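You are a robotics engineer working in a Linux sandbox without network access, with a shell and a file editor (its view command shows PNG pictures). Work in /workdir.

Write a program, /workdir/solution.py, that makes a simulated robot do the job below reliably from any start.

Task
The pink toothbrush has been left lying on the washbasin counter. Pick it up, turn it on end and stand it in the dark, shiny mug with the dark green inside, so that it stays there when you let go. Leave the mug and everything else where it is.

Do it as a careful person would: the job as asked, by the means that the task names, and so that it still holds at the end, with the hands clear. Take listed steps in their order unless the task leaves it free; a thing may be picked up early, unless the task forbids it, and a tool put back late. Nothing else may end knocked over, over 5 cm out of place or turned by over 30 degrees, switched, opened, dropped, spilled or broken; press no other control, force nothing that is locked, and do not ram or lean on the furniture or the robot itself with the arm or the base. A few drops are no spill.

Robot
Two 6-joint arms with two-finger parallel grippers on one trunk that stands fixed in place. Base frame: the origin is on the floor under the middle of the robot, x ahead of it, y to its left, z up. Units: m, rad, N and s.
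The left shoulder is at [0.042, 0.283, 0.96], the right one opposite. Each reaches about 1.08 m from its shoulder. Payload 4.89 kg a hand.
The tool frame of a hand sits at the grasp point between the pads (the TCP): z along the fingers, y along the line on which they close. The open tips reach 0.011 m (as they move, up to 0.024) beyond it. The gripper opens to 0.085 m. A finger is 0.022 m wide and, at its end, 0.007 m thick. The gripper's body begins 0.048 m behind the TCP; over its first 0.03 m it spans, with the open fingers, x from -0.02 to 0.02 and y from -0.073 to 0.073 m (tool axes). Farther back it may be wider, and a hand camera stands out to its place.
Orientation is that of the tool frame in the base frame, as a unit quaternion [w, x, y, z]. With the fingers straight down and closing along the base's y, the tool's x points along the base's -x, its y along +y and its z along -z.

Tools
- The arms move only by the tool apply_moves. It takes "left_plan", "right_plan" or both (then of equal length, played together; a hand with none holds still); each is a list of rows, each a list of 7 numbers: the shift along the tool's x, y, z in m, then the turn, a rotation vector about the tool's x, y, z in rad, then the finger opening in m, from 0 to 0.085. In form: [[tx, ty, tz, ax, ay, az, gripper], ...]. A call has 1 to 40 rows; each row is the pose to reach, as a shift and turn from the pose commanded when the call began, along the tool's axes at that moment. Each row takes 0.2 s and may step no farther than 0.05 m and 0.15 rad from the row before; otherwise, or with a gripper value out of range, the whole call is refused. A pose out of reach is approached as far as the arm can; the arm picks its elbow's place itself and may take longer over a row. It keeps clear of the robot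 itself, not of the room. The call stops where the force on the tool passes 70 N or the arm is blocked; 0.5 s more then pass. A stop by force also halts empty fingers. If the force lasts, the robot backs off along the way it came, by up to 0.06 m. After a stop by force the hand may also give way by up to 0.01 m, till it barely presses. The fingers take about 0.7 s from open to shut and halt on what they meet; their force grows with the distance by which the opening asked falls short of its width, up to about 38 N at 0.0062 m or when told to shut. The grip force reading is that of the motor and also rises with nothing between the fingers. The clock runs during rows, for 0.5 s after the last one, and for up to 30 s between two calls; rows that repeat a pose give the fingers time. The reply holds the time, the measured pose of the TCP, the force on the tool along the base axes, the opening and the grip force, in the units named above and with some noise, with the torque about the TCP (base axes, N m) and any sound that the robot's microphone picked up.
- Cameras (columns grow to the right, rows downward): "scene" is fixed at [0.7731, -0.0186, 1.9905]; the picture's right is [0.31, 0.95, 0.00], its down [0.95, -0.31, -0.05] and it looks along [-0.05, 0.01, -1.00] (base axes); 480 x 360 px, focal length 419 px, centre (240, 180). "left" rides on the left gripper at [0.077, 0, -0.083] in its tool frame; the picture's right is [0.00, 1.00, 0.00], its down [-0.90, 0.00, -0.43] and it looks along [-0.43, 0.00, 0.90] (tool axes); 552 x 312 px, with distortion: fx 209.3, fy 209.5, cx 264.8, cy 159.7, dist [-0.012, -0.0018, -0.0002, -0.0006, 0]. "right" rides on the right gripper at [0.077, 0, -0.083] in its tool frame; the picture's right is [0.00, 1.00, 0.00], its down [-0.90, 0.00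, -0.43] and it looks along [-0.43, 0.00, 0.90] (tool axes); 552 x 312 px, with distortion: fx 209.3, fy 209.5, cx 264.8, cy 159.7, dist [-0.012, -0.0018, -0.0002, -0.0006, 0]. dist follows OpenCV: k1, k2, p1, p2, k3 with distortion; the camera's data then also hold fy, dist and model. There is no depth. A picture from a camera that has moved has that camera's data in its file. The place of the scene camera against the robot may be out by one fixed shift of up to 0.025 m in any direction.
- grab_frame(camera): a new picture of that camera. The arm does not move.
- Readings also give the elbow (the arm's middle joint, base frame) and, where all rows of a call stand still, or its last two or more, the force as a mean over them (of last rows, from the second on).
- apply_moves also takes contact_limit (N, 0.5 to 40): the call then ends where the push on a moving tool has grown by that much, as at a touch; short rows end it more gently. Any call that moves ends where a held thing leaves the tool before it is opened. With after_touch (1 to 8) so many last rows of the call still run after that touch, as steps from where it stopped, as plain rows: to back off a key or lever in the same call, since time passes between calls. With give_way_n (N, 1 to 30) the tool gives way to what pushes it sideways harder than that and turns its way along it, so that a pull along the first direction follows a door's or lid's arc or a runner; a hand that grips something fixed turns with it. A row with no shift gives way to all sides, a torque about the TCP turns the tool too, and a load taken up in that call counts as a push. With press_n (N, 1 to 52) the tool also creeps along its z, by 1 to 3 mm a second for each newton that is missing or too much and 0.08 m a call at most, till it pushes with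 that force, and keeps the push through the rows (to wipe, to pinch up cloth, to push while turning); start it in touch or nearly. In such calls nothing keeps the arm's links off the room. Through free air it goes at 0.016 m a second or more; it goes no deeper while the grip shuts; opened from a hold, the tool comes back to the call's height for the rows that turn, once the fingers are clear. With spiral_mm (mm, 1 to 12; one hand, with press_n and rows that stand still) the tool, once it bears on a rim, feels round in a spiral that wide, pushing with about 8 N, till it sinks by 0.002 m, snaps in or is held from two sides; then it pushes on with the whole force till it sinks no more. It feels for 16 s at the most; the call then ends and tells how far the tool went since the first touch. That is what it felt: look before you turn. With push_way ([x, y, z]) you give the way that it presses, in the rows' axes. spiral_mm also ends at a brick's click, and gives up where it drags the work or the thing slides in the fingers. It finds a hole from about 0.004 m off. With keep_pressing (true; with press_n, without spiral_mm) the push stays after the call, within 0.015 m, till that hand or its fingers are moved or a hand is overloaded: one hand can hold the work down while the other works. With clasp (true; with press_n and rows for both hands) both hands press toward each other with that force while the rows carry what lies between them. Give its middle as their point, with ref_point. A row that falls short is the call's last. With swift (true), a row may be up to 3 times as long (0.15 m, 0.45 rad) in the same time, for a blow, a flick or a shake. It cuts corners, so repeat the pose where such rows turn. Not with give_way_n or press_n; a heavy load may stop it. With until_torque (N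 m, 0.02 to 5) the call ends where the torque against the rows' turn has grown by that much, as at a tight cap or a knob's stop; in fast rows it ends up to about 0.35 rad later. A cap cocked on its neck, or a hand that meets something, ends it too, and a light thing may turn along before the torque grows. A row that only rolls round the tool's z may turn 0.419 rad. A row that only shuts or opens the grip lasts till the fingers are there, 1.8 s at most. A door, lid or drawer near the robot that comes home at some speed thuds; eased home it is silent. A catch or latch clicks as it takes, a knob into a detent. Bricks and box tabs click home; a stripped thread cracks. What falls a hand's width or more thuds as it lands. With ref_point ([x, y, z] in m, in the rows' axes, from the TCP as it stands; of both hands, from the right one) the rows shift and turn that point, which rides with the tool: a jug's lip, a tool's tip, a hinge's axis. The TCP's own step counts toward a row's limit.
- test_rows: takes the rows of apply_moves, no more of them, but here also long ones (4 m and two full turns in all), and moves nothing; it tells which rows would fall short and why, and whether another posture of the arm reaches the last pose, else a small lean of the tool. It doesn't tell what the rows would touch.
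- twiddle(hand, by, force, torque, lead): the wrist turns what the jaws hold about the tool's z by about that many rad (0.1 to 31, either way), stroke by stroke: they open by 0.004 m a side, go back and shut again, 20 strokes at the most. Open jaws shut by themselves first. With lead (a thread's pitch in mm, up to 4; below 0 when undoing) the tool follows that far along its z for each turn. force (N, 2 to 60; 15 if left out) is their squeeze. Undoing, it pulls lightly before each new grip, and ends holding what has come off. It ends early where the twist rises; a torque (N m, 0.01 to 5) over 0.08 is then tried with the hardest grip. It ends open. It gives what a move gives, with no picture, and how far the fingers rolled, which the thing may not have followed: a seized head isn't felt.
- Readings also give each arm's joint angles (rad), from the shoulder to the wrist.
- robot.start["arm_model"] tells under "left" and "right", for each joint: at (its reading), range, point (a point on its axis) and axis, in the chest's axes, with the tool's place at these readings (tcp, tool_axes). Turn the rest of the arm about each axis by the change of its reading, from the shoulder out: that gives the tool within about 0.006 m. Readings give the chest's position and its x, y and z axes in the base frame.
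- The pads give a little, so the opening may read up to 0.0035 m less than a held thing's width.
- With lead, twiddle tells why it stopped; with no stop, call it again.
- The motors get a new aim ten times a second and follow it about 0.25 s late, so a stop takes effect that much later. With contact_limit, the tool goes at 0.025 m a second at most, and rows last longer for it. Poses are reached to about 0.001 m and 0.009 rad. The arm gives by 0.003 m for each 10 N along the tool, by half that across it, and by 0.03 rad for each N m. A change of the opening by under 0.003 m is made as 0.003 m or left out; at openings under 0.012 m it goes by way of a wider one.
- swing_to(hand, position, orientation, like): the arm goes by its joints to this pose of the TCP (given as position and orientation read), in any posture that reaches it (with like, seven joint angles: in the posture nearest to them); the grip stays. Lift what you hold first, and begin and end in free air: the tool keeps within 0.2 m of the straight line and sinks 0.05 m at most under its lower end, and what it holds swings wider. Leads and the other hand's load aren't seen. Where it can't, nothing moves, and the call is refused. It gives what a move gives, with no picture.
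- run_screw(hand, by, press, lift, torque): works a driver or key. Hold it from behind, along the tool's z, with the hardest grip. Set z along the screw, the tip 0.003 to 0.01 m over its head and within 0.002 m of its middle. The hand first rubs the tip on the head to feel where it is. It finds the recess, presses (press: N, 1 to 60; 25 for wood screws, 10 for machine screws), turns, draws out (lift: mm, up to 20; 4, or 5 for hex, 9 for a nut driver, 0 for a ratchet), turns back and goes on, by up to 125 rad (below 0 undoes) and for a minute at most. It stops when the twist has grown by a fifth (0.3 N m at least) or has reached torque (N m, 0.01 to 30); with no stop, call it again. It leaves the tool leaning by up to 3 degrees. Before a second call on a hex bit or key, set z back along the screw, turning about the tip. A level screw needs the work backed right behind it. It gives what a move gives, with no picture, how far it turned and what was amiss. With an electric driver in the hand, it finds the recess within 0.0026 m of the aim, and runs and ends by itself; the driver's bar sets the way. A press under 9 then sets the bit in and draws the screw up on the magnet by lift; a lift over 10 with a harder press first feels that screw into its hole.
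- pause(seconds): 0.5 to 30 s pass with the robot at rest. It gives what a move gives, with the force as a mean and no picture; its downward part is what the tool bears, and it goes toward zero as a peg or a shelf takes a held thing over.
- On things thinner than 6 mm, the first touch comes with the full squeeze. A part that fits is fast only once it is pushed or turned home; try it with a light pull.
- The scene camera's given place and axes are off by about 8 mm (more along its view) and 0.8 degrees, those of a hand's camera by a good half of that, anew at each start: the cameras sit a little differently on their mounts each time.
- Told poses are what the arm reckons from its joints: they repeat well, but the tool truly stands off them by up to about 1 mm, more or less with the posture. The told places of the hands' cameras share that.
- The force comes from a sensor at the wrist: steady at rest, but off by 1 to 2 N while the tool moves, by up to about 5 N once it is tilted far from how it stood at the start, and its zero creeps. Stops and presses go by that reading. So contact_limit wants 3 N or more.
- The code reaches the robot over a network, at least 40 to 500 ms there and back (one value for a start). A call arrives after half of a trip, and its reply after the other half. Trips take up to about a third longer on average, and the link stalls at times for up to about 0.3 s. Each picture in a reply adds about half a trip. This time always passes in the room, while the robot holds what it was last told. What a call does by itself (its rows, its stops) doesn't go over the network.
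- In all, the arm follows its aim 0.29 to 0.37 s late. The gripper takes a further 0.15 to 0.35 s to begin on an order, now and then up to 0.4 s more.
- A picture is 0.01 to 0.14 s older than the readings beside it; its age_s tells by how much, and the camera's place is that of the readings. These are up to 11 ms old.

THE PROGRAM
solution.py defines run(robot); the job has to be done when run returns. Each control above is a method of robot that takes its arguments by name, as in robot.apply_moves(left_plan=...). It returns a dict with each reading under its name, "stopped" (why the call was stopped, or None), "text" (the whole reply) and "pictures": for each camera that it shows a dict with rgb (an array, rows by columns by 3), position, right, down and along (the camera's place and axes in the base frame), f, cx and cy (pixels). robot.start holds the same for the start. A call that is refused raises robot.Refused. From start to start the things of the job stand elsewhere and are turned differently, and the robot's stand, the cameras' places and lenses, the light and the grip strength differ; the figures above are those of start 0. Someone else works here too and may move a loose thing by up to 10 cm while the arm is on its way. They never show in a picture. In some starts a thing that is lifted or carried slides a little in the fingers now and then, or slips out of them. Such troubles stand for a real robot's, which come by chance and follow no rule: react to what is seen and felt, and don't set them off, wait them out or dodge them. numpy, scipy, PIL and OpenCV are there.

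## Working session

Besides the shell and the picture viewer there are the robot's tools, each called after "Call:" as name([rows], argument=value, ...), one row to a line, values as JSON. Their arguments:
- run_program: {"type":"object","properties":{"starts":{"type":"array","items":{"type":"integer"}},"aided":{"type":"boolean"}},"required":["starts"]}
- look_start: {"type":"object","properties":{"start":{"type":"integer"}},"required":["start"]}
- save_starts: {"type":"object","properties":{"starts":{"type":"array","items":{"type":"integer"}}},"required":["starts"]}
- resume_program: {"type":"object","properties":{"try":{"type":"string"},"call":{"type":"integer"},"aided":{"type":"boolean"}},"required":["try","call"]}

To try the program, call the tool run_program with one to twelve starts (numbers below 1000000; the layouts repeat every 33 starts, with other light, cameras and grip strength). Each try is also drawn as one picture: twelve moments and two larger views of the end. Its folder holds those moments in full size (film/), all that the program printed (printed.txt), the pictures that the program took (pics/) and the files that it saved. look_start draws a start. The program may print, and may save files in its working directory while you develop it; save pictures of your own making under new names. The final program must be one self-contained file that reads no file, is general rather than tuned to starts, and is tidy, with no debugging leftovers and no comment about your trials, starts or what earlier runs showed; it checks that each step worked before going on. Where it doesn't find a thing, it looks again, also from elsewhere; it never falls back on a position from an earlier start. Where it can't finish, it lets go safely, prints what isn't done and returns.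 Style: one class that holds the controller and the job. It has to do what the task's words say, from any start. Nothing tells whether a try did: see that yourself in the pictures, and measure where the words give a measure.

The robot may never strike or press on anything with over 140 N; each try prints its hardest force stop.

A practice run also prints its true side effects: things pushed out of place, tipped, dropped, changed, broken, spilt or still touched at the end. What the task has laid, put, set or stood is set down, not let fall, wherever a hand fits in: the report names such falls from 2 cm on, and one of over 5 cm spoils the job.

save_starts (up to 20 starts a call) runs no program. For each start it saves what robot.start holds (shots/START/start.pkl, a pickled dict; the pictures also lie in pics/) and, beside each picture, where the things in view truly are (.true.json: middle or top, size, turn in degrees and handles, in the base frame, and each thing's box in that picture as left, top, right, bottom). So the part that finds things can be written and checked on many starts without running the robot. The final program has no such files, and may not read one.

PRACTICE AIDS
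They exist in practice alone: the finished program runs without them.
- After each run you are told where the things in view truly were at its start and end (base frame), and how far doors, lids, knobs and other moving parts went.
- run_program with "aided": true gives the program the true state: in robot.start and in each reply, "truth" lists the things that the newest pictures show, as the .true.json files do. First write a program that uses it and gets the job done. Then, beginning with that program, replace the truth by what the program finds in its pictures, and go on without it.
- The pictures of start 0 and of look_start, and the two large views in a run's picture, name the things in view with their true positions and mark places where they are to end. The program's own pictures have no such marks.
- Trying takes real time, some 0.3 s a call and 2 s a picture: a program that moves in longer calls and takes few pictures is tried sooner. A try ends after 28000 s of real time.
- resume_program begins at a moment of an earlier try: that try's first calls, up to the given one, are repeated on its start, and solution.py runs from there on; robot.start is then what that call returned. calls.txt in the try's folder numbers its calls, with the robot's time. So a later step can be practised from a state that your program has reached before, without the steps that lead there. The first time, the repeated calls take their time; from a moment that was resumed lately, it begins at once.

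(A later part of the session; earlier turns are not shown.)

View /workdir/dev/m0.png

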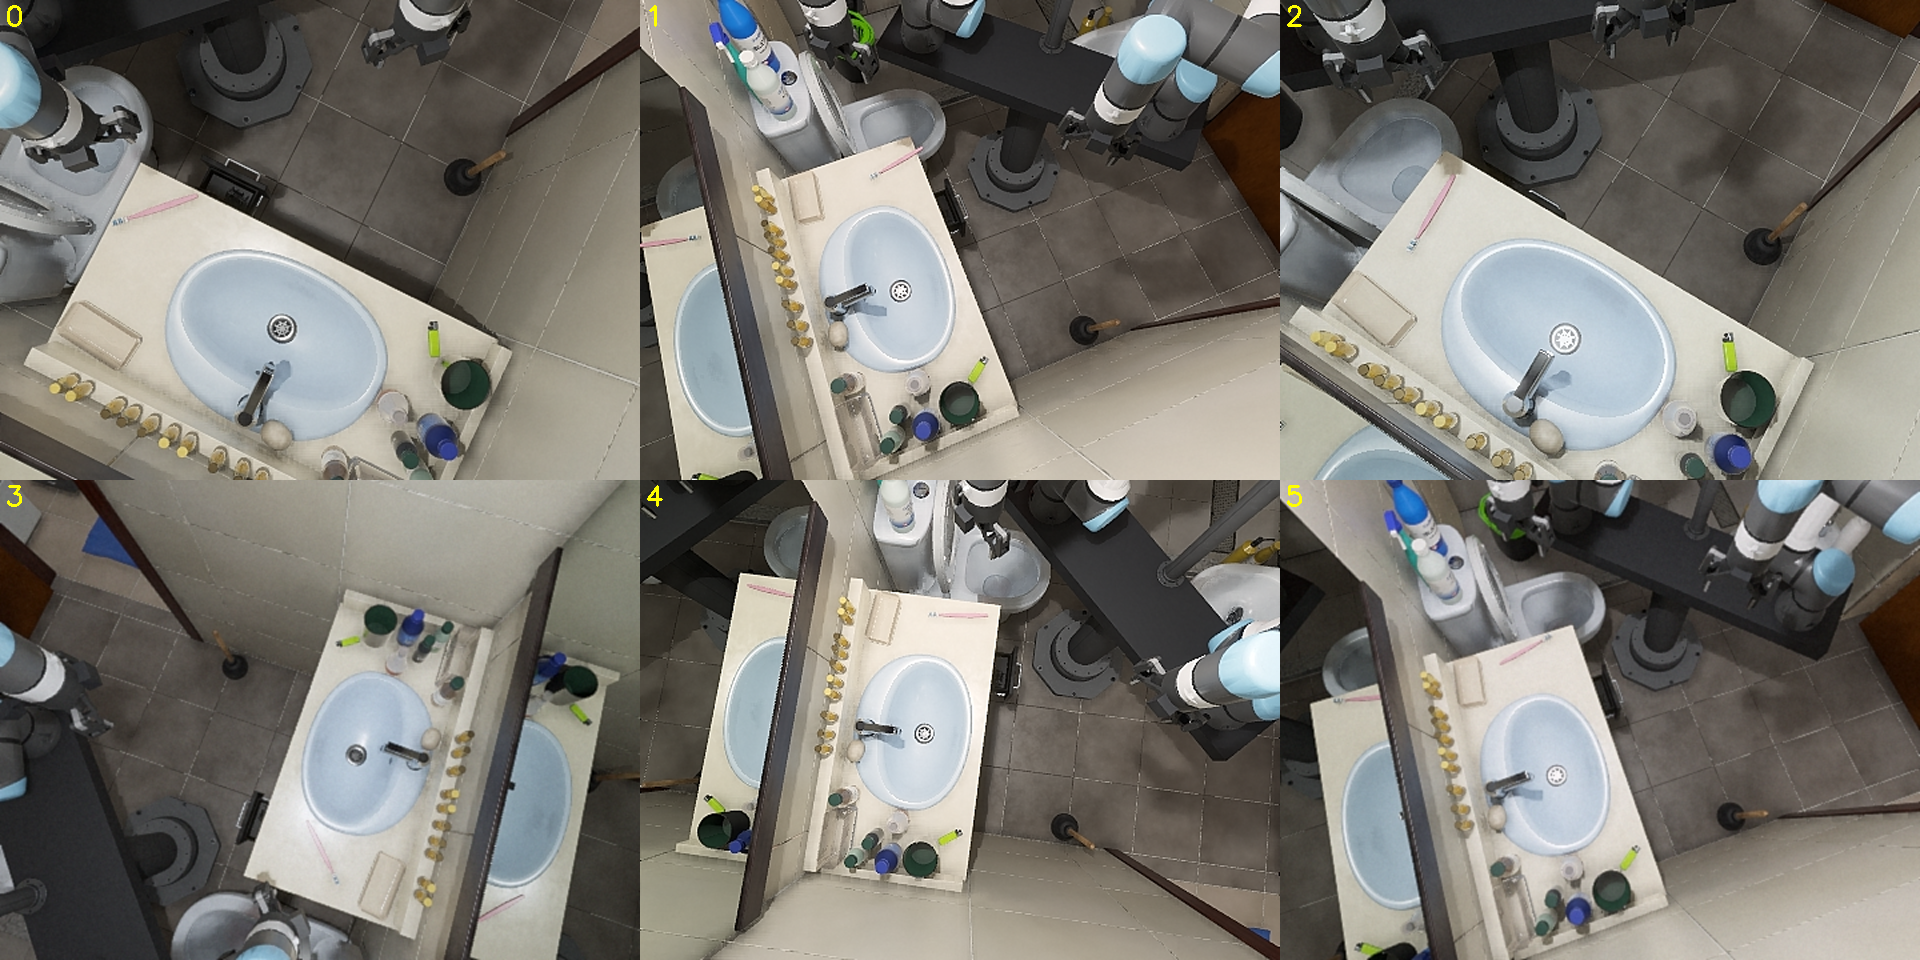

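View /workdir/dev/m6.png

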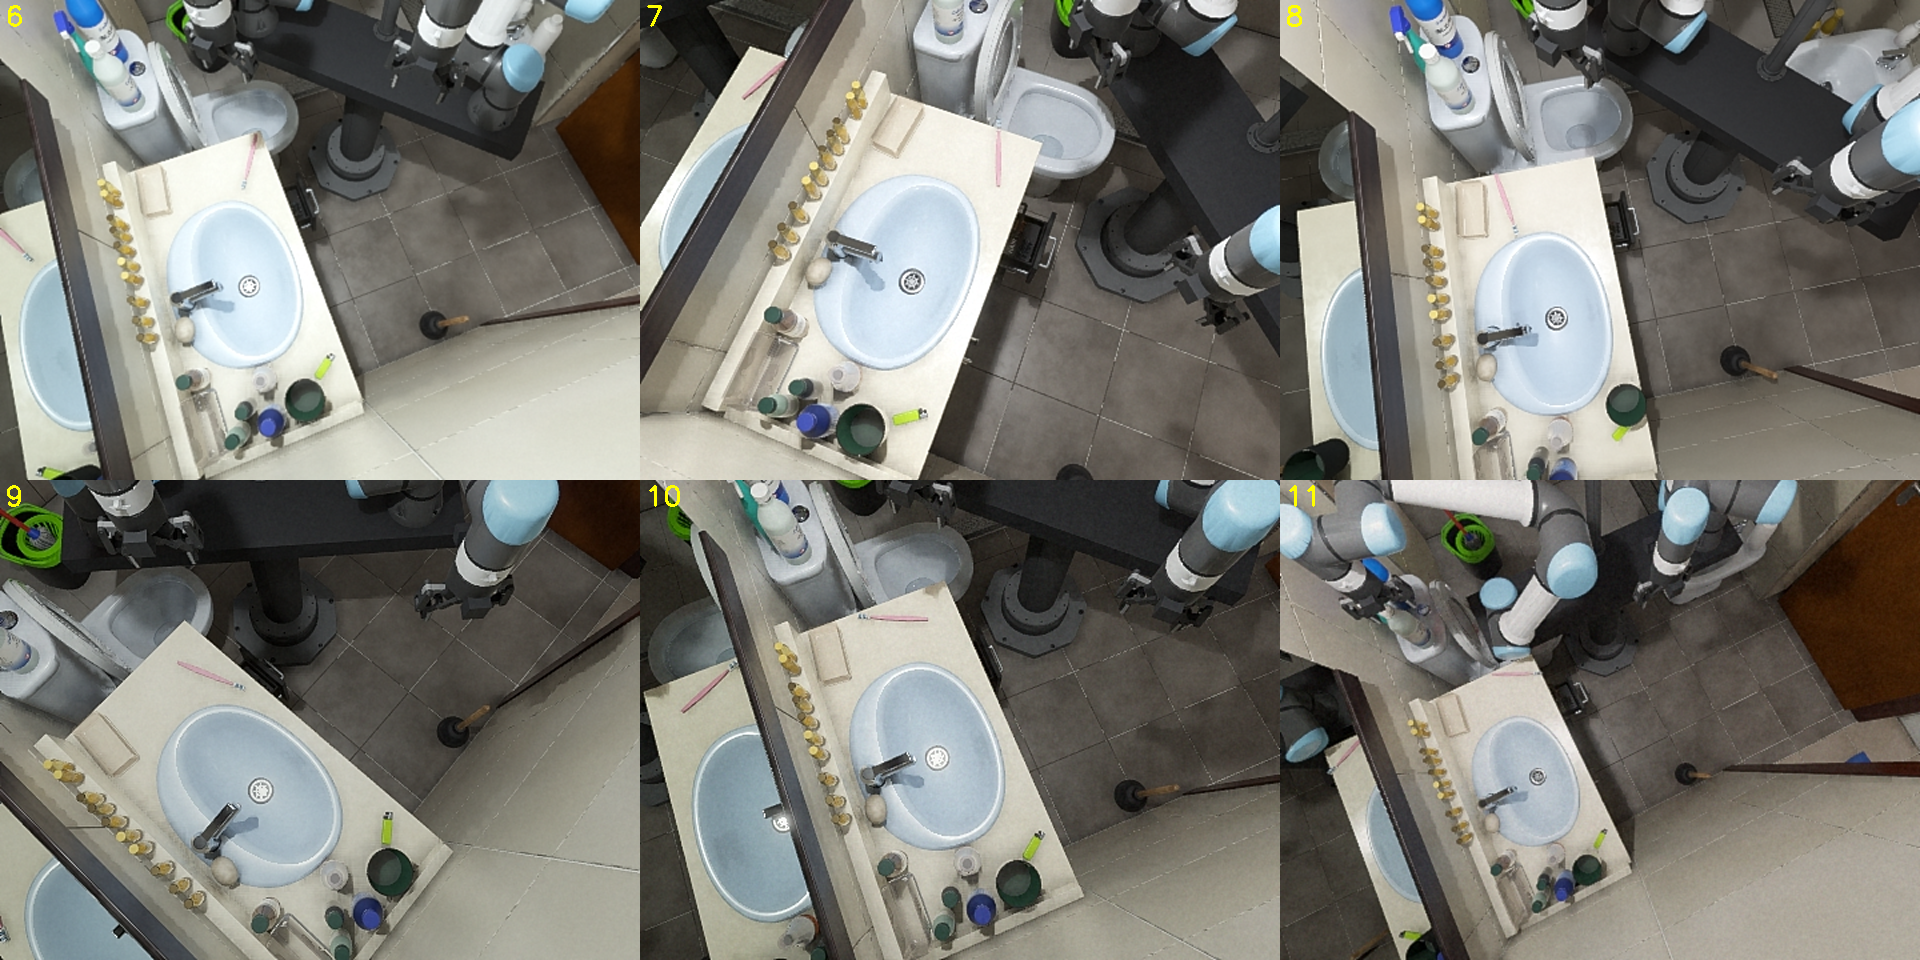

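View /workdir/dev/m12.png

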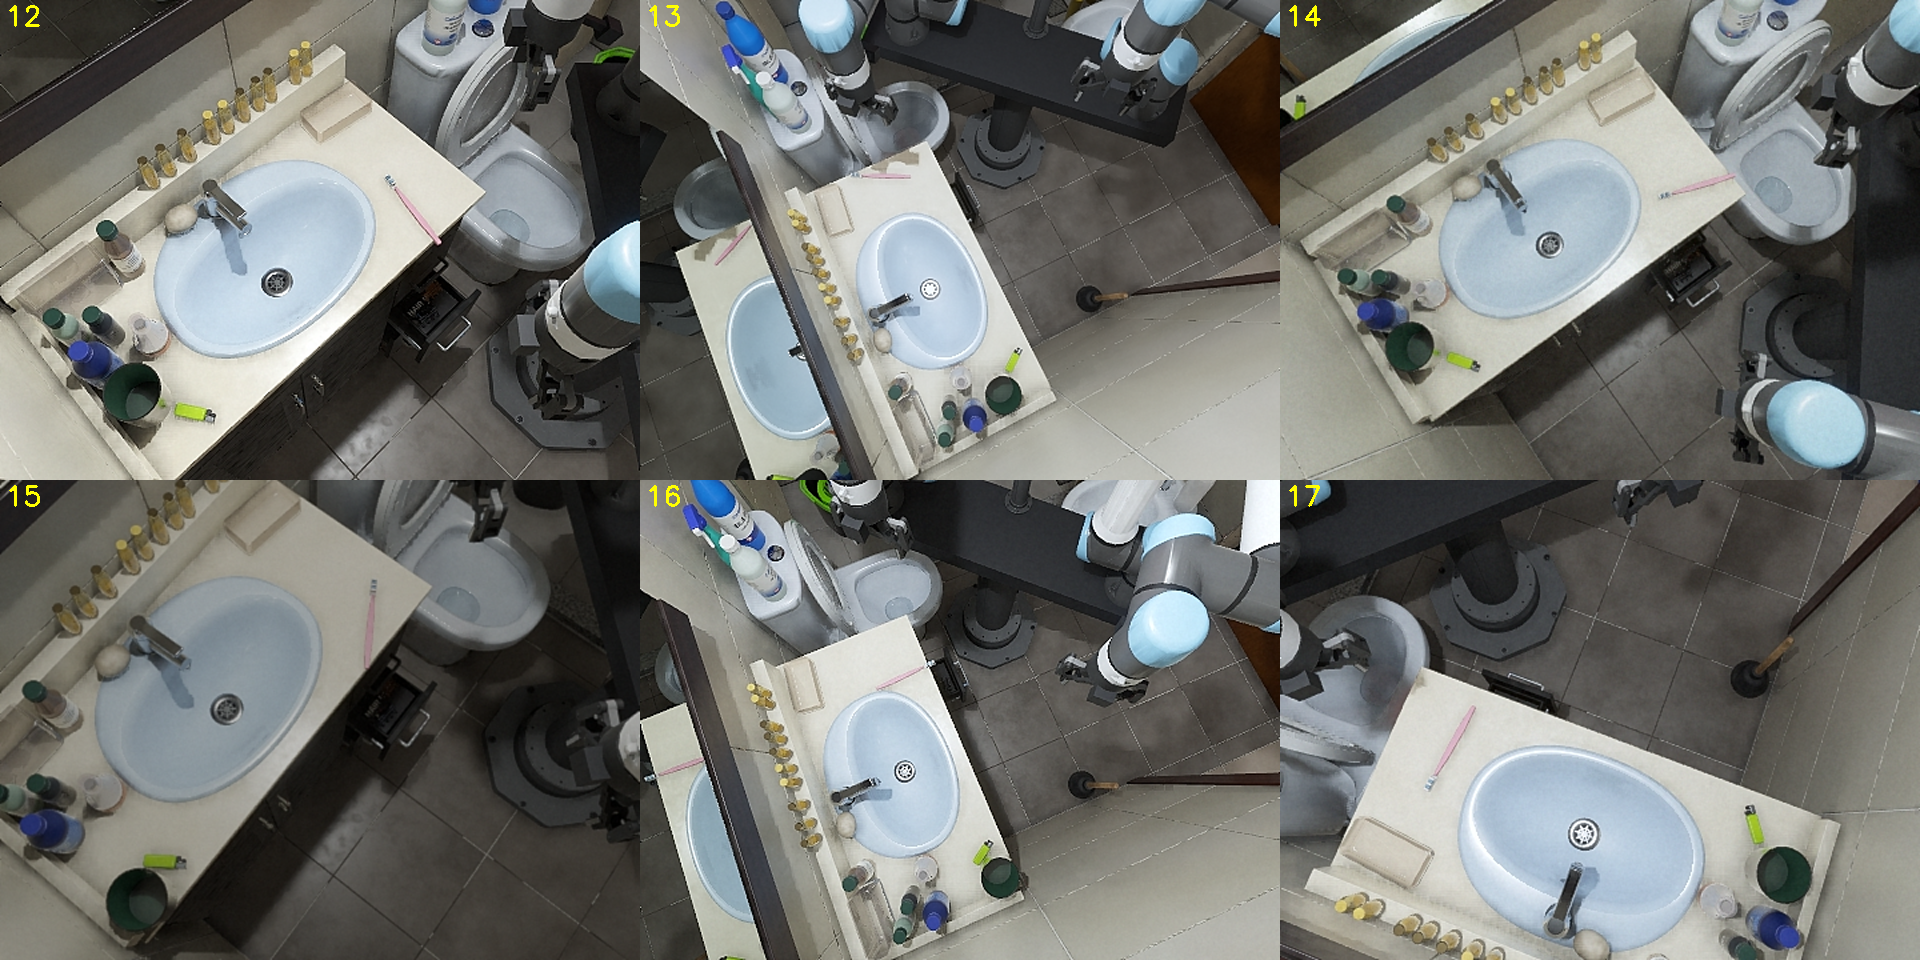

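Call:
save_starts(starts=[20,21,22,23,24,25,26,27,28,29,30,31,32,33,34,35,36,37,38,39])

```text
shots/20: start.pkl, pics/000_scene.true.json, pics/000_right.true.json, pics/000_left.true.json
shots/21: start.pkl, pics/000_scene.true.json, pics/000_right.true.json, pics/000_left.true.json
shots/22: start.pkl, pics/000_scene.true.json, pics/000_right.true.json, pics/000_left.true.json
shots/23: start.pkl, pics/000_scene.true.json, pics/000_right.true.json, pics/000_left.true.json
shots/24: start.pkl, pics/000_scene.true.json, pics/000_right.true.json, pics/000_left.true.json
shots/25: start.pkl, pics/000_scene.true.json, pics/000_right.true.json, pics/000_left.true.json
shots/26: start.pkl, pics/000_scene.true.json, pics/000_right.true.json, pics/000_left.true.json
shots/27: start.pkl, pics/000_scene.true.json, pics/000_right.true.json, pics/000_left.true.json
shots/28: start.pkl, pics/000_scene.true.json, pics/000_right.true.json, pics/000_left.true.json
shots/29: start.pkl, pics/000_scene.true.json, pics/000_right.true.json, pics/000_left.true.json
shots/30: start.pkl, pics/000_scene.true.json, pics/000_right.true.json, pics/000_left.true.json
shots/31: start.pkl, pics/000_scene.true.json, pics/000_right.true.json, pics/000_left.true.json
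shots/32: start.pkl, pics/000_scene.true.json, pics/000_right.true.json, pics/000_left.true.json
shots/33: start.pkl, pics/000_scene.true.json, pics/000_right.true.json, pics/000_left.true.json
shots/34: start.pkl, pics/000_scene.true.json, pics/000_right.true.json, pics/000_left.true.json
shots/35: start.pkl, pics/000_scene.true.json, pics/000_right.true.json, pics/000_left.true.json
shots/36: start.pkl, pics/000_scene.true.json, pics/000_right.true.json, pics/000_left.true.json
shots/37: start.pkl, pics/000_scene.true.json, pics/000_right.true.json, pics/000_left.true.json
shots/38: start.pkl, pics/000_scene.true.json, pics/000_right.true.json, pics/000_left.true.json
shots/39: start.pkl, pics/000_scene.true.json, pics/000_right.true.json, pics/000_left.true.json
```

```bash
cd /workdir; python3 -c "
import cv2, numpy as np, json, pickle
for g in range(18,36,9):
    ims=[]
    for i in range(g,g+9):
        im=cv2.imread(f'shots/{i}/pics/000_scene.png')
        cv2.putText(im,str(i),(5,25),0,0.9,(0,255,255),2)
        ims.append(im)
    cv2.imwrite(f'dev/m{g}.png',np.vstack([np.hstack(ims[:3]),np.hstack(ims[3:6]),np.hstack(ims[6:])]))
for i in range(40):
    t=json.load(open(f'shots/{i}/pics/000_scene.true.json'))['things']
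    s=pickle.load(open(f'shots/{i}/start.pkl','rb'))
    b=[x for x in t if x['name']=='toothbrush'][0]; m=[x for x in t if x['name']=='tooth mug'][0]
    print(i,b['centre'],b['yaw'],b['size'],m['centre'],m['size'],'L',s['left_position'],'R',s['right_position'],'chest',s['chest position'],s['chest axes'][0], np.round(s['scene']['position'],2),s['scene']['f'])
"
```

```text
Traceback (most recent call last):
  File "<string>", line 14, in <module>
    print(i,b['centre'],b['yaw'],b['size'],m['centre'],m['size'],'L',s['left_position'],'R',s['right_position'],'chest',s['chest position'],s['chest axes'][0], np.round(s['scene']['position'],2),s['scene']['f'])
                                                                                                                                                                         ~^^^^^^^^^
KeyError: 'scene'
```

View /workdir/dev/m18.png

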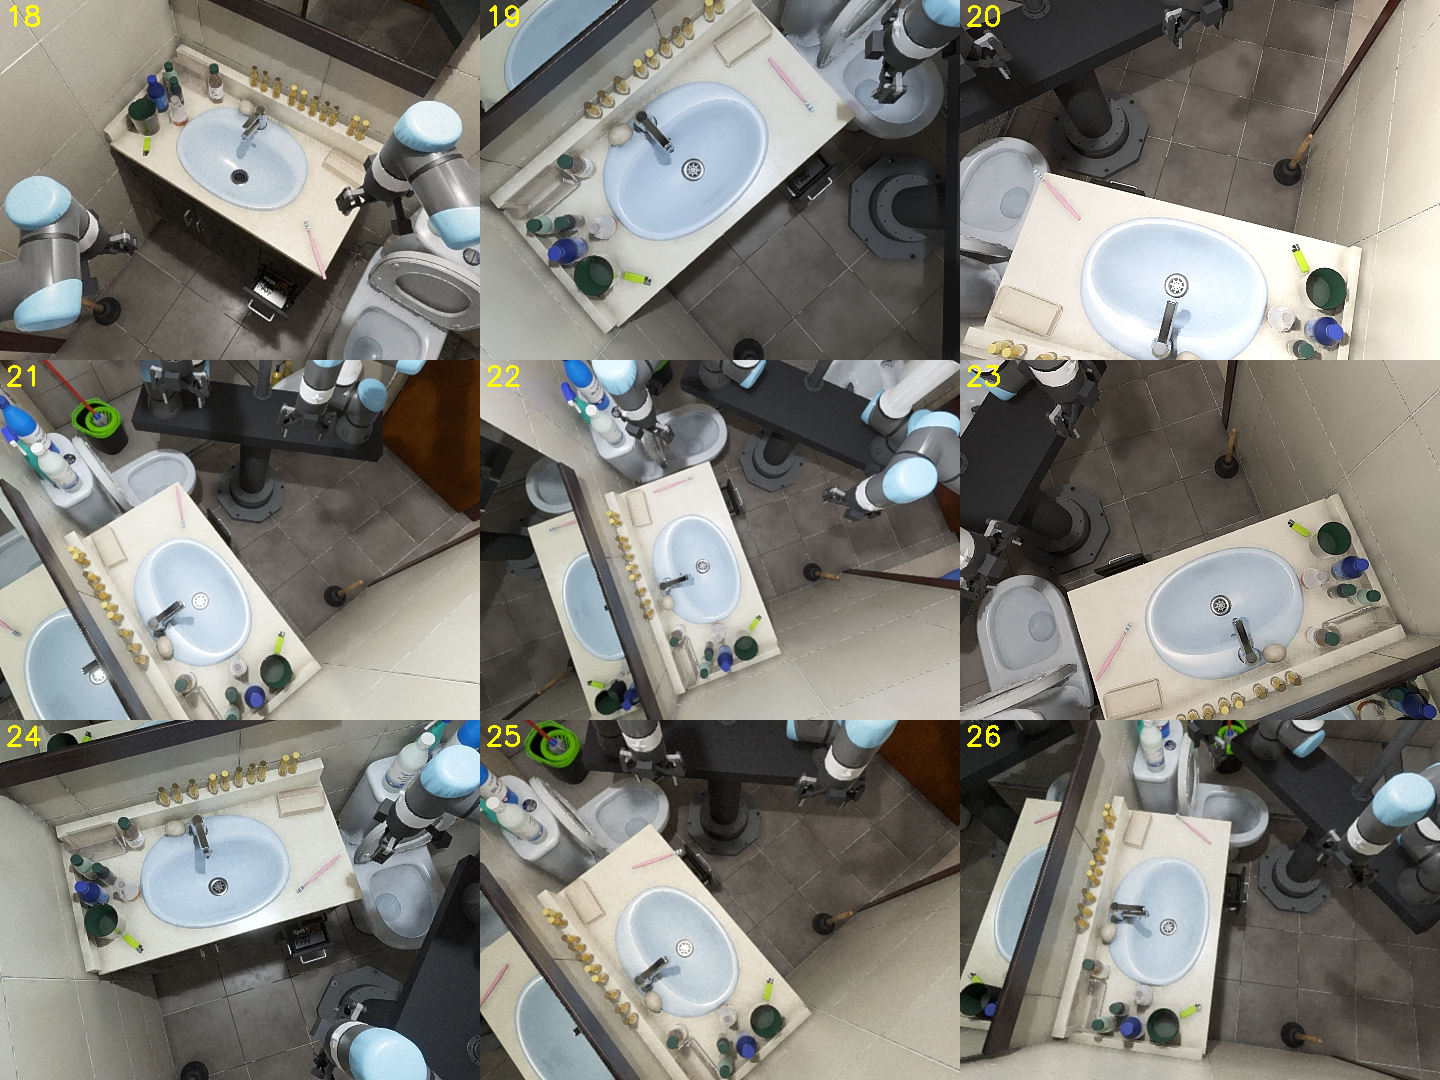

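View /workdir/dev/m27.png

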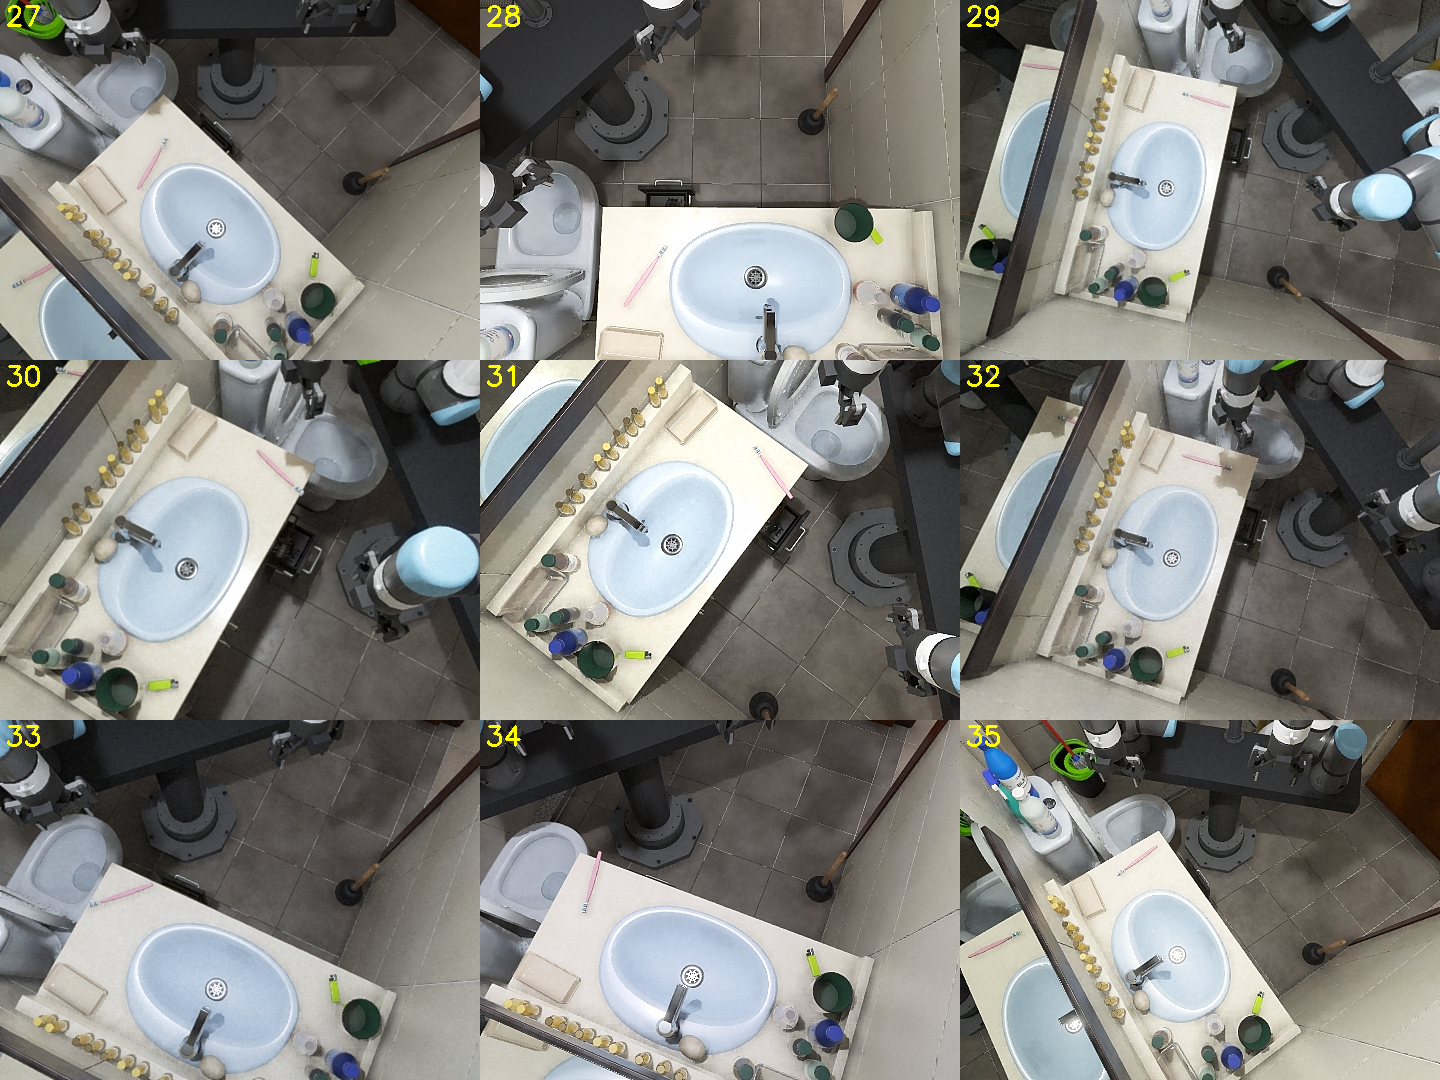

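```bash
cd /workdir; python3 -c "
import cv2, numpy as np, json, pickle
for i in range(40):
    t=json.load(open(f'shots/{i}/pics/000_scene.true.json'))['things']
    s=pickle.load(open(f'shots/{i}/start.pkl','rb'))
    b=[x for x in t if x['name']=='toothbrush'][0]; m=[x for x in t if x['name']=='tooth mug'][0]
    v=[x for x in t if x['name']=='hair oil vial']
    print(i,b['centre'],b['yaw'],m['centre'],'L',np.round(s['left_position'],2),'R',np.round(s['right_position'],2),s['chest position'][2], np.round(s['pictures']['scene']['position'],2),s['pictures']['scene']['f'],s['pictures']['left']['f'],s['pictures']['left']['rgb'].shape, s['left_orientation'])
names=set()
import glob
for f in glob.glob('shots/*/pics/*.true.json'):
    for x in json.load(open(f))['things']:
        names.add((x['name'],tuple(x.get('size',()))))
for n in sorted(names): print(n)
"
```

```text
0 [0.555, -0.276, 0.844] -90.0 [1.07, 0.193, 0.887] L [0.51 0.23 1.18] R [ 0.5  -0.25  1.18] 0.9599 [ 0.77 -0.02  1.99] 419.1 209.3 (312, 552, 3) [0.0, 0.0, 1.0, 0.0]
1 [0.554, -0.271, 0.844] -32.0 [1.079, 0.167, 0.887] L [0.52 0.2  1.2 ] R [ 0.54 -0.33  1.21] 0.9601 [0.99 0.11 1.92] 298.5 209.3 (312, 552, 3) [0.0, 0.0, 1.0, 0.0]
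2 [0.589, -0.251, 0.844] -39.0 [1.079, 0.238, 0.887] L [0.53 0.18 1.18] R [ 0.53 -0.19  1.19] 0.9601 [ 1.04 -0.01  1.9 ] 416.6 209.3 (312, 552, 3) [0.0, 0.0, 1.0, 0.0]
3 [0.662, -0.245, 0.844] -89.0 [1.079, 0.238, 0.887] L [0.43 0.21 1.24] R [ 0.56 -0.28  1.17] 0.9598 [ 0.69 -0.14  1.94] 295.7 209.3 (312, 552, 3) [0.0, -0.001, 1.0, 0.0]
4 [0.54, -0.293, 0.844] -38.0 [1.044, 0.202, 0.887] L [0.44 0.19 1.25] R [ 0.48 -0.28  1.23] 0.9599 [0.77 0.04 1.98] 290.4 209.3 (312, 552, 3) [0.0, 0.0, 1.0, 0.0]
5 [0.591, -0.291, 0.844] 148.0 [1.079, 0.238, 0.887] L [0.44 0.18 1.25] R [ 0.49 -0.27  1.22] 0.96 [0.96 0.17 1.94] 295.9 209.3 (312, 552, 3) [0.0, 0.0, 1.0, 0.0]
6 [0.56, -0.184, 0.844] 14.0 [1.079, 0.238, 0.887] L [0.43 0.19 1.24] R [ 0.53 -0.19  1.2 ] 0.96 [0.96 0.2  1.93] 298.9 209.3 (312, 552, 3) [0.0, 0.0, 1.0, 0.0]
7 [0.564, -0.224, 0.844] -116.0 [1.079, 0.238, 0.887] L [0.49 0.27 1.17] R [ 0.45 -0.15  1.21] 0.9599 [0.88 0.28 1.95] 378.6 209.3 (312, 552, 3) [0.0, 0.0, 1.0, 0.0]
8 [0.698, -0.392, 0.844] 55.0 [0.933, 0.141, 0.887] L [0.45 0.16 1.23] R [ 0.46 -0.32  1.23] 0.9601 [ 0.8  -0.03  1.91] 303.6 209.3 (312, 552, 3) [0.0, 0.0, 1.0, 0.0]
9 [0.535, -0.139, 0.844] 64.0 [1.008, 0.238, 0.887] L [0.57 0.36 1.18] R [ 0.46 -0.12  1.23] 0.96 [0.89 0.12 1.92] 343.5 209.3 (312, 552, 3) [-0.001, 0.0, 1.0, 0.0]
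10 [0.606, -0.284, 0.844] -69.0 [1.079, 0.238, 0.887] L [0.55 0.25 1.17] R [ 0.52 -0.21  1.17] 0.96 [1.01 0.08 1.92] 336.1 209.3 (312, 552, 3) [0.0, 0.0, 1.0, 0.0]
11 [0.274, -0.494, 0.844] 65.0 [0.981, -0.545, 0.887] L [ 0.39 -0.04  1.21] R [ 0.14 -0.66  1.24] 0.96 [ 0.71 -0.38  2.01] 245.1 209.3 (312, 552, 3) [0.0, -0.001, 1.0, 0.0]
12 [0.571, -0.122, 0.844] -56.0 [1.044, 0.273, 0.887] L [0.49 0.28 1.2 ] R [ 0.45 -0.14  1.2 ] 0.9601 [0.75 0.46 1.9 ] 448.7 209.3 (312, 552, 3) [0.0, 0.0, 1.0, 0.0]
13 [0.61, -0.296, 0.844] -72.0 [1.079, 0.238, 0.887] L [0.43 0.2  1.25] R [ 0.58 -0.27  1.17] 0.9599 [0.92 0.05 1.96] 283.8 209.3 (312, 552, 3) [0.0, 0.0, 1.0, 0.0]
14 [0.564, -0.202, 0.844] 26.0 [1.079, 0.238, 0.887] L [0.51 0.23 1.16] R [ 0.44 -0.17  1.24] 0.9599 [0.73 0.22 1.97] 398.7 209.3 (312, 552, 3) [0.0, -0.001, 1.0, -0.001]
15 [0.655, -0.14, 0.844] -103.0 [1.09, 0.312, 0.887] L [0.5  0.26 1.23] R [ 0.54 -0.16  1.16] 0.9601 [0.84 0.34 1.94] 470.2 209.3 (312, 552, 3) [0.0, 0.0, 1.0, 0.0]
16 [0.59, -0.098, 0.844] 138.0 [0.984, 0.336, 0.887] L [0.56 0.32 1.21] R [ 0.45 -0.15  1.23] 0.9601 [0.82 0.15 1.91] 285.4 209.3 (312, 552, 3) [0.0, 0.0, 1.0, 0.0]
17 [0.628, -0.211, 0.844] -51.0 [1.079, 0.238, 0.887] L [0.5  0.25 1.18] R [ 0.54 -0.27  1.15] 0.9602 [ 0.88 -0.01  1.94] 425.6 209.3 (312, 552, 3) [0.0, 0.0, 1.0, 0.0]
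18 [0.533, -0.206, 0.844] 2.0 [1.079, 0.238, 0.887] L [0.52 0.3  1.19] R [ 0.51 -0.24  1.23] 0.9599 [0.28 0.08 1.93] 372.3 209.3 (312, 552, 3) [0.0, 0.0, 1.0, 0.0]
19 [0.629, -0.274, 0.844] 132.0 [1.079, 0.238, 0.887] L [0.37 0.11 1.25] R [ 0.52 -0.2   1.21] 0.9599 [0.77 0.07 1.97] 434.5 209.3 (312, 552, 3) [0.001, 0.0, 1.0, 0.0]
20 [0.532, -0.201, 0.844] -167.0 [1.079, 0.238, 0.887] L [0.51 0.24 1.19] R [ 0.44 -0.18  1.24] 0.96 [ 0.98 -0.06  1.93] 423.8 209.3 (312, 552, 3) [0.0, 0.0, 1.0, 0.0]
21 [0.56, -0.242, 0.844] 21.0 [1.079, 0.167, 0.887] L [0.45 0.14 1.2 ] R [ 0.43 -0.19  1.25] 0.9599 [1.05 0.04 1.9 ] 309.9 209.3 (312, 552, 3) [0.001, 0.0, 1.0, 0.0]
22 [0.609, -0.37, 0.844] 135.0 [1.079, 0.167, 0.887] L [0.53 0.19 1.2 ] R [ 0.56 -0.39  1.21] 0.9602 [ 0.81 -0.07  1.97] 266.5 209.3 (312, 552, 3) [0.0, 0.0, 1.0, 0.0]
23 [0.653, -0.294, 0.844] 84.0 [1.079, 0.238, 0.887] L [0.44 0.17 1.23] R [ 0.44 -0.17  1.22] 0.9599 [ 0.82 -0.11  1.94] 371.9 209.3 (312, 552, 3) [0.0, 0.0, 1.0, 0.0]
24 [0.572, -0.238, 0.844] 69.0 [1.044, 0.202, 0.887] L [0.44 0.18 1.23] R [ 0.5  -0.25  1.19] 0.9602 [0.63 0.17 1.97] 383.8 209.3 (312, 552, 3) [0.0, 0.0, 1.0, 0.0]
25 [0.552, -0.197, 0.844] 114.0 [1.044, 0.202, 0.887] L [0.49 0.27 1.21] R [ 0.45 -0.14  1.2 ] 0.96 [0.89 0.06 1.94] 326.6 209.3 (312, 552, 3) [0.001, -0.001, 1.0, -0.001]
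26 [0.591, -0.264, 0.844] -80.0 [1.079, 0.238, 0.887] L [0.52 0.22 1.2 ] R [ 0.53 -0.28  1.17] 0.96 [0.97 0.26 1.91] 322.8 209.3 (312, 552, 3) [0.0, 0.0, 1.0, 0.0]
27 [0.643, -0.27, 0.844] 151.0 [1.044, 0.202, 0.887] L [0.43 0.19 1.23] R [ 0.5  -0.25  1.22] 0.9599 [ 0.87 -0.    1.92] 344.3 209.3 (312, 552, 3) [0.0, -0.001, 1.0, 0.0]
28 [0.697, -0.28, 0.844] 101.0 [0.962, 0.175, 0.887] L [0.46 0.12 1.21] R [ 0.5  -0.26  1.23] 0.96 [ 0.77 -0.07  1.86] 388.9 209.3 (312, 552, 3) [0.0, 0.0, 1.0, 0.0]
29 [0.543, -0.26, 0.844] -50.0 [1.044, 0.202, 0.887] L [0.51 0.22 1.16] R [ 0.49 -0.27  1.21] 0.9598 [0.78 0.09 1.97] 314.2 209.3 (312, 552, 3) [0.0, 0.0, 1.0, 0.0]
30 [0.523, -0.246, 0.844] 116.0 [1.044, 0.202, 0.887] L [0.53 0.19 1.18] R [ 0.5  -0.26  1.16] 0.9599 [0.8  0.26 1.94] 433.5 209.3 (312, 552, 3) [0.0, 0.0, 1.0, 0.0]
31 [0.556, -0.268, 0.844] -63.0 [1.079, 0.167, 0.887] L [0.44 0.18 1.23] R [ 0.48 -0.29  1.25] 0.9599 [0.75 0.02 1.99] 417.2 209.3 (312, 552, 3) [0.0, 0.0, 1.0, 0.0]
32 [0.587, -0.308, 0.844] 136.0 [1.044, 0.202, 0.887] L [0.44 0.18 1.24] R [ 0.57 -0.22  1.16] 0.96 [0.84 0.16 1.94] 341.5 209.3 (312, 552, 3) [0.0, 0.0, 1.0, 0.0]
33 [0.555, -0.276, 0.844] -90.0 [1.07, 0.193, 0.887] L [0.51 0.22 1.19] R [ 0.5  -0.26  1.21] 0.96 [ 0.93 -0.06  1.95] 410.8 209.3 (312, 552, 3) [0.0, 0.001, 1.0, 0.0]
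34 [0.554, -0.271, 0.844] -32.0 [1.079, 0.167, 0.887] L [0.53 0.19 1.19] R [ 0.43 -0.2   1.24] 0.9601 [ 1.03 -0.11  1.9 ] 413.2 209.3 (312, 552, 3) [0.001, 0.0, 1.0, 0.0]
35 [0.589, -0.251, 0.844] -39.0 [1.079, 0.238, 0.887] L [0.45 0.15 1.22] R [ 0.5  -0.26  1.18] 0.96 [1.04 0.08 1.91] 316.8 209.3 (312, 552, 3) [0.0, 0.0, 1.0, 0.0]
36 [0.662, -0.245, 0.844] -89.0 [1.079, 0.238, 0.887] L [0.52 0.2  1.21] R [ 0.43 -0.2   1.25] 0.9599 [0.8  0.33 1.9 ] 450.4 209.3 (312, 552, 3) [0.0, 0.0, 1.0, 0.0]
37 [0.54, -0.293, 0.844] -38.0 [1.044, 0.202, 0.887] L [0.46 0.11 1.19] R [ 0.44 -0.18  1.24] 0.96 [ 0.8  -0.19  1.95] 353.7 209.3 (312, 552, 3) [0.0, 0.0, 1.0, 0.0]
38 [0.591, -0.291, 0.844] 148.0 [1.079, 0.238, 0.887] L [0.59 0.29 1.16] R [ 0.44 -0.16  1.25] 0.96 [1.01 0.17 1.92] 296.5 209.3 (312, 552, 3) [0.0, 0.0, 1.0, 0.0]
39 [0.56, -0.184, 0.844] 14.0 [1.079, 0.238, 0.887] L [0.44 0.17 1.22] R [ 0.51 -0.23  1.22] 0.96 [ 0.76 -0.07  1.97] 371.1 209.3 (312, 552, 3) [0.001, 0.001, 1.0, -0.001]
('basin tap', ())
('bath cleaner bottle', (0.08, 0.08, 0.233))
('bath cleaner bottle cap', (0.038, 0.038, 0.016))
('hair oil vial', (0.026, 0.026, 0.079))
('tile cleaner spray', (0.09, 0.05, 0.281))
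('tile cleaner trigger', ())
('tooth mug', (0.094, 0.094, 0.1))
('toothbrush', (0.184, 0.014, 0.015))
('toothbrush dish', (0.15, 0.075, 0.045))
```

```bash
cd /workdir; cat > dev/rect.py <<'E'
import cv2, numpy as np, pickle, sys
def project(p,P):
    d=P-p['position']; z=d@p['along']
    return np.stack([p['cx']+p['f']*(d@p['right'])/z, p['cy']+p['f']*(d@p['down'])/z],-1)
ims=[]
for i in [2,14,19,18]:
    p=pickle.load(open(f'shots/{i}/start.pkl','rb'))['pictures']['scene']
    a=np.arange(1.15,0.05,-0.00125); b=np.arange(1.05,0.3,-0.00125)
    A,B=np.meshgrid(a,b)
    P=np.stack([(A+B)/2**.5,(A-B)/2**.5,0*A+0.837],-1)
    uv=project(p,P).astype(np.float32)
    im=cv2.remap(p['rgb'][...,::-1],uv[...,0],uv[...,1],cv2.INTER_CUBIC)
    for t in np.arange(0.1,1.15,0.1):
        x=int((1.15-t)/0.00125); cv2.line(im,(x,0),(x,10),(0,255,255)); cv2.putText(im,'%.1f'%t,(x-10,22),0,0.4,(0,255,255))
        y=int((1.05-t)/0.00125); cv2.line(im,(0,y),(10,y),(0,255,255)); cv2.putText(im,'%.1f'%t,(12,y+4),0,0.4,(0,255,255))
        for s in np.arange(0.3,1.05,0.1): cv2.circle(im,(x,int((1.05-s)/0.00125)),1,(0,0,255),-1)
    ims.append(im)
cv2.imwrite('dev/rect.png',np.vstack([np.hstack(ims[:2]),np.hstack(ims[2:])]))
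E
python3 dev/rect.py
```

```text
(no output)
```

View /workdir/dev/rect.png

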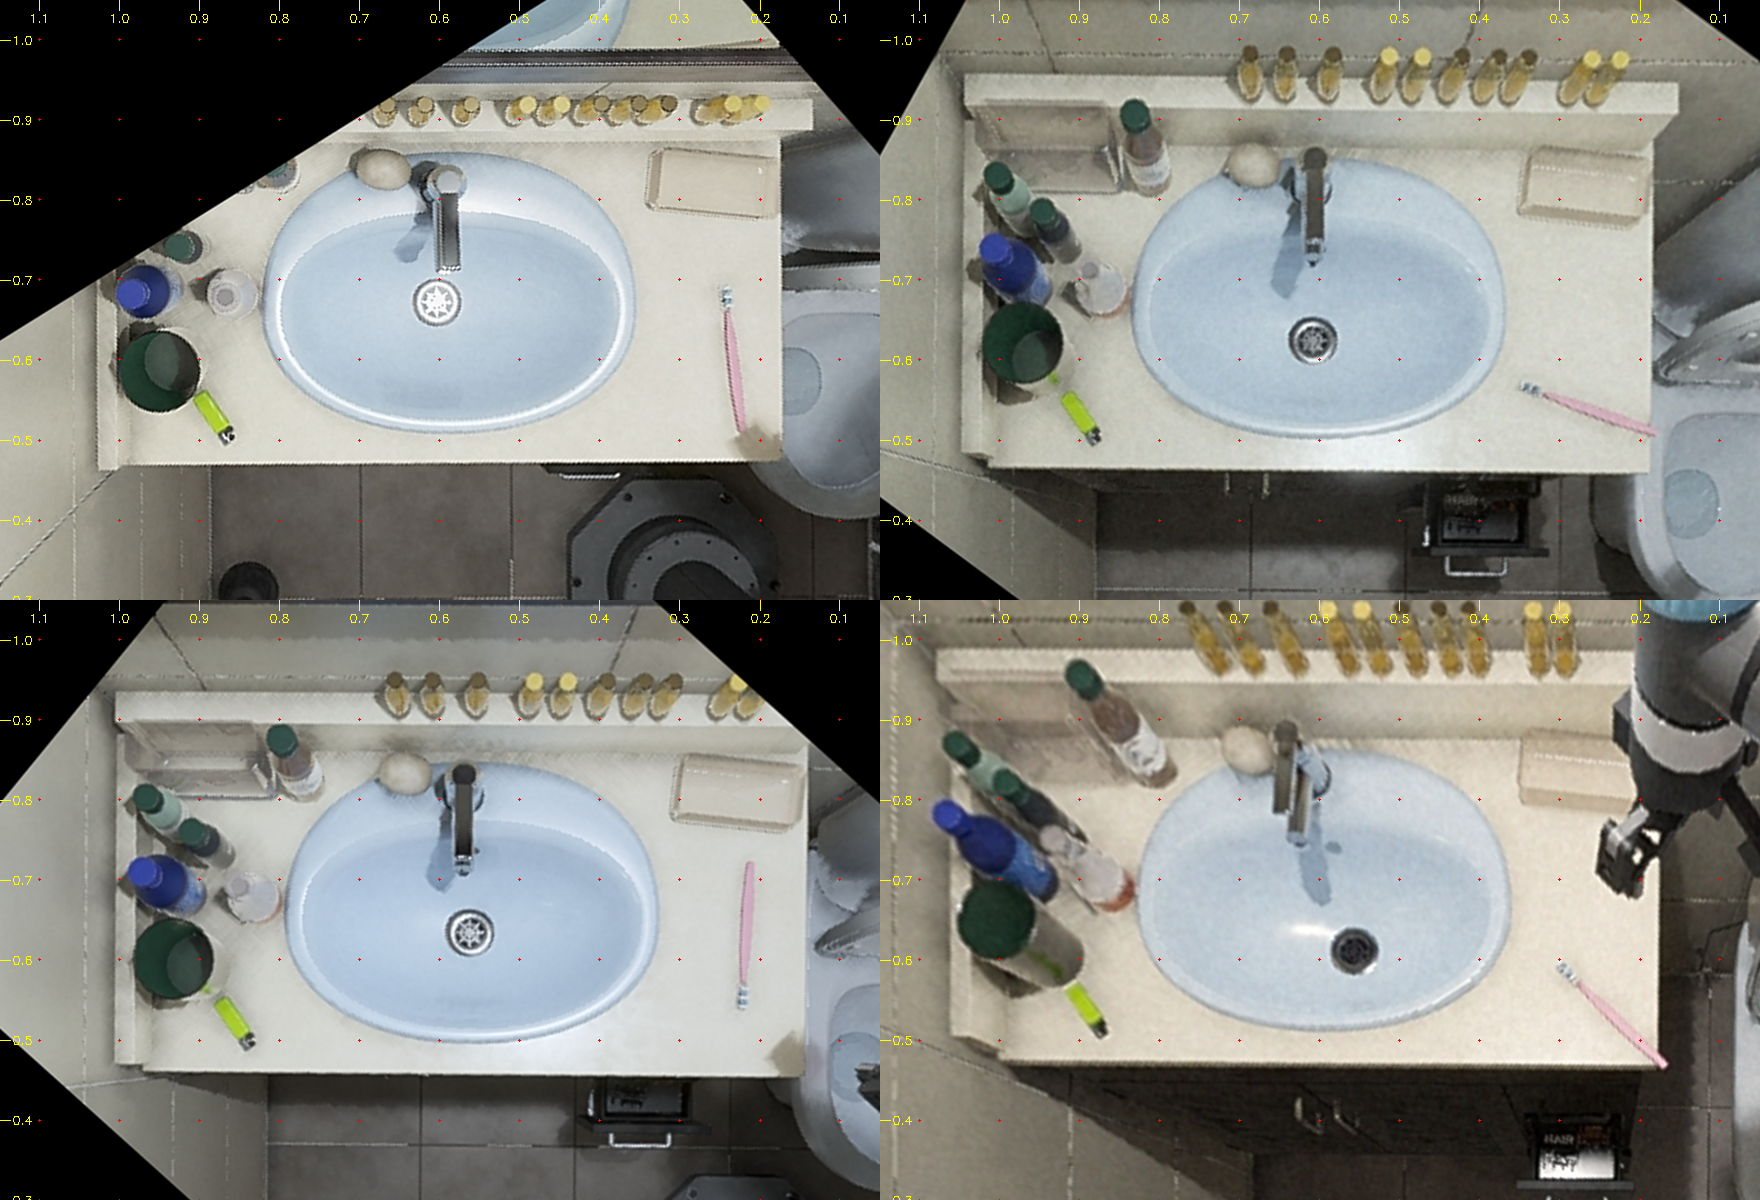

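```bash
cd /workdir; cat > dev/kin.py <<'E'
import numpy as np
from scipy.spatial.transform import Rotation as Rot

def unit(v):
    v = np.asarray(v, float)
    return v / np.linalg.norm(v)

def turn(v):
    return Rot.from_rotvec(v).as_matrix()

def rotvec(R):
    return Rot.from_matrix(R).as_rotvec()

class Arm:
    def __init__(self, model, chest, axes):
        keep = [i for i, a in enumerate(model['axis']) if np.linalg.norm(a) > 0.5]
        A = np.array(axes, float).T
        self.keep = keep
        self.at = np.array(model['at'])[keep]
        self.range = np.array(model['range'])[keep]
        self.point = np.array(model['point'])[keep] @ A.T + chest
        self.axis = np.array([A @ unit(model['axis'][i]) for i in keep])
        self.tcp = A @ model['tcp'] + chest
        self.R = Rot.from_matrix(A @ np.array(model['tool_axes']).T).as_matrix()
    def fk(self, q):
        Rs = Rot.from_rotvec(self.axis * (q - self.at)[:, None]).as_matrix()
        R, t = np.eye(3), np.zeros(3)
        pts, axs = [], []
        for Ri, p, a in zip(Rs, self.point, self.axis):
            pts.append(R @ p + t); axs.append(R @ a)
            t = t + R @ (p - Ri @ p); R = R @ Ri
        return R @ self.tcp + t, R @ self.R, np.array(pts), np.array(axs)
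    def ik(self, p, R, q):
        q = np.array(q, float)
        for _ in range(60):
            p0, R0, pts, axs = self.fk(q)
            e = np.r_[p - p0, 0.3 * rotvec(R @ R0.T)]
            if np.linalg.norm(e) < 2e-4:
                return q
            J = np.vstack([np.cross(axs, p0 - pts).T, 0.3 * axs.T])
            dq = J.T @ np.linalg.solve(J @ J.T + 1e-4 * np.eye(6), e)
            q += dq * min(1, 0.4 / np.abs(dq).max())
        return None
E
cat > solution.py <<'E'
import numpy as np, cv2, pickle
from scipy.spatial.transform import Rotation as Rot
exec(open('/workdir/dev/kin.py').read()) if False else None
E
python3 - <<'E'
src=open('/workdir/dev/kin.py').read()+'''
import cv2, pickle
def run(robot):
    st=robot.start
    state={'r':st}
    arms={h:Arm(st['arm_model'][h],np.array(st['chest position']),st['chest axes']) for h in ('left','right')}
    def pose(h):
        r=state['r']; w,x,y,z=r[h+'_orientation']
        return np.array(r[h+'_position']),Rot.from_quat([x,y,z,w]).as_matrix()
    def q(h): return np.array(state['r'][h+'_joint angles'])[arms[h].keep]
    def go(h,p,R,g=0.085,**kw):
        p0,R0=pose(h); d=R0.T@(p-p0); w=rotvec(R0.T@R)
        n=int(max(np.linalg.norm(d)/0.04,np.linalg.norm(w)/0.12))+1
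        rows=[[*(d*k/n),*(w*k/n),g] for k in range(1,n+1)]
        r=robot.apply_moves(**{h+'_plan':rows},**kw); state['r']=r
        print(r['text'], list(r['pictures']) if 'pictures' in r else None)
        f=arms[h].fk(q(h)); print('target',p,'fk',f[0],'err',np.linalg.norm(pose(h)[0]-p))
    def frame(z,x):
        z=unit(z); y=unit(np.cross(z,x)); return np.column_stack([np.cross(y,z),y,z])
    def snap(c):
        r=robot.grab_frame(camera=c); print(r.keys(), r['text'])
    print(st.get('truth'))
    T={t['name']:t for t in st['truth']['things']} if isinstance(st['truth'],dict) else {t['name']:t for t in st['truth']}
    b=np.array(T['toothbrush']['centre']); m=np.array(T['tooth mug']['centre'])
    yaw=np.radians(T['toothbrush']['yaw']); u=np.array([np.cos(yaw),np.sin(yaw),0])
    go('right',np.array([0.3,-0.58,1.25]),frame([0,0,-1],[-1,0,0]))
    snap('scene')
    go('left',np.array([0.85,0.2,1.15]),frame([0.2,0,-1],[-1,0,0])); snap('left')
    go('left',np.array([0.95,0.22,1.08]),frame([0.5,0,-1],[-1,0,0])); snap('left')
    go('left',np.array([0.93,0.22,0.98]),frame([1,0,-0.5],[0,0,-1])); snap('left'); snap('scene')
    go('left',np.array([0.7,0.1,1.1]),frame([0,0,-1],[-1,0,0])); snap('left')
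    go('left',b+[0,0,0.2],frame([0,0,-1],-u)); snap('left')
    a=np.radians(25); R=frame(-np.sin(a)*u+[0,0,-np.cos(a)],-u)
    go('left',b+[0,0,0.1],R); snap('left')
    go('left',b+[0,0,0.04],R); snap('left'); snap('scene')
    go('left',b+[0,0,0.04],frame([0,0,-1],-u)); snap('left')
'''
open('/workdir/solution.py','w').write(src)
E
```

```text
(no output)
```

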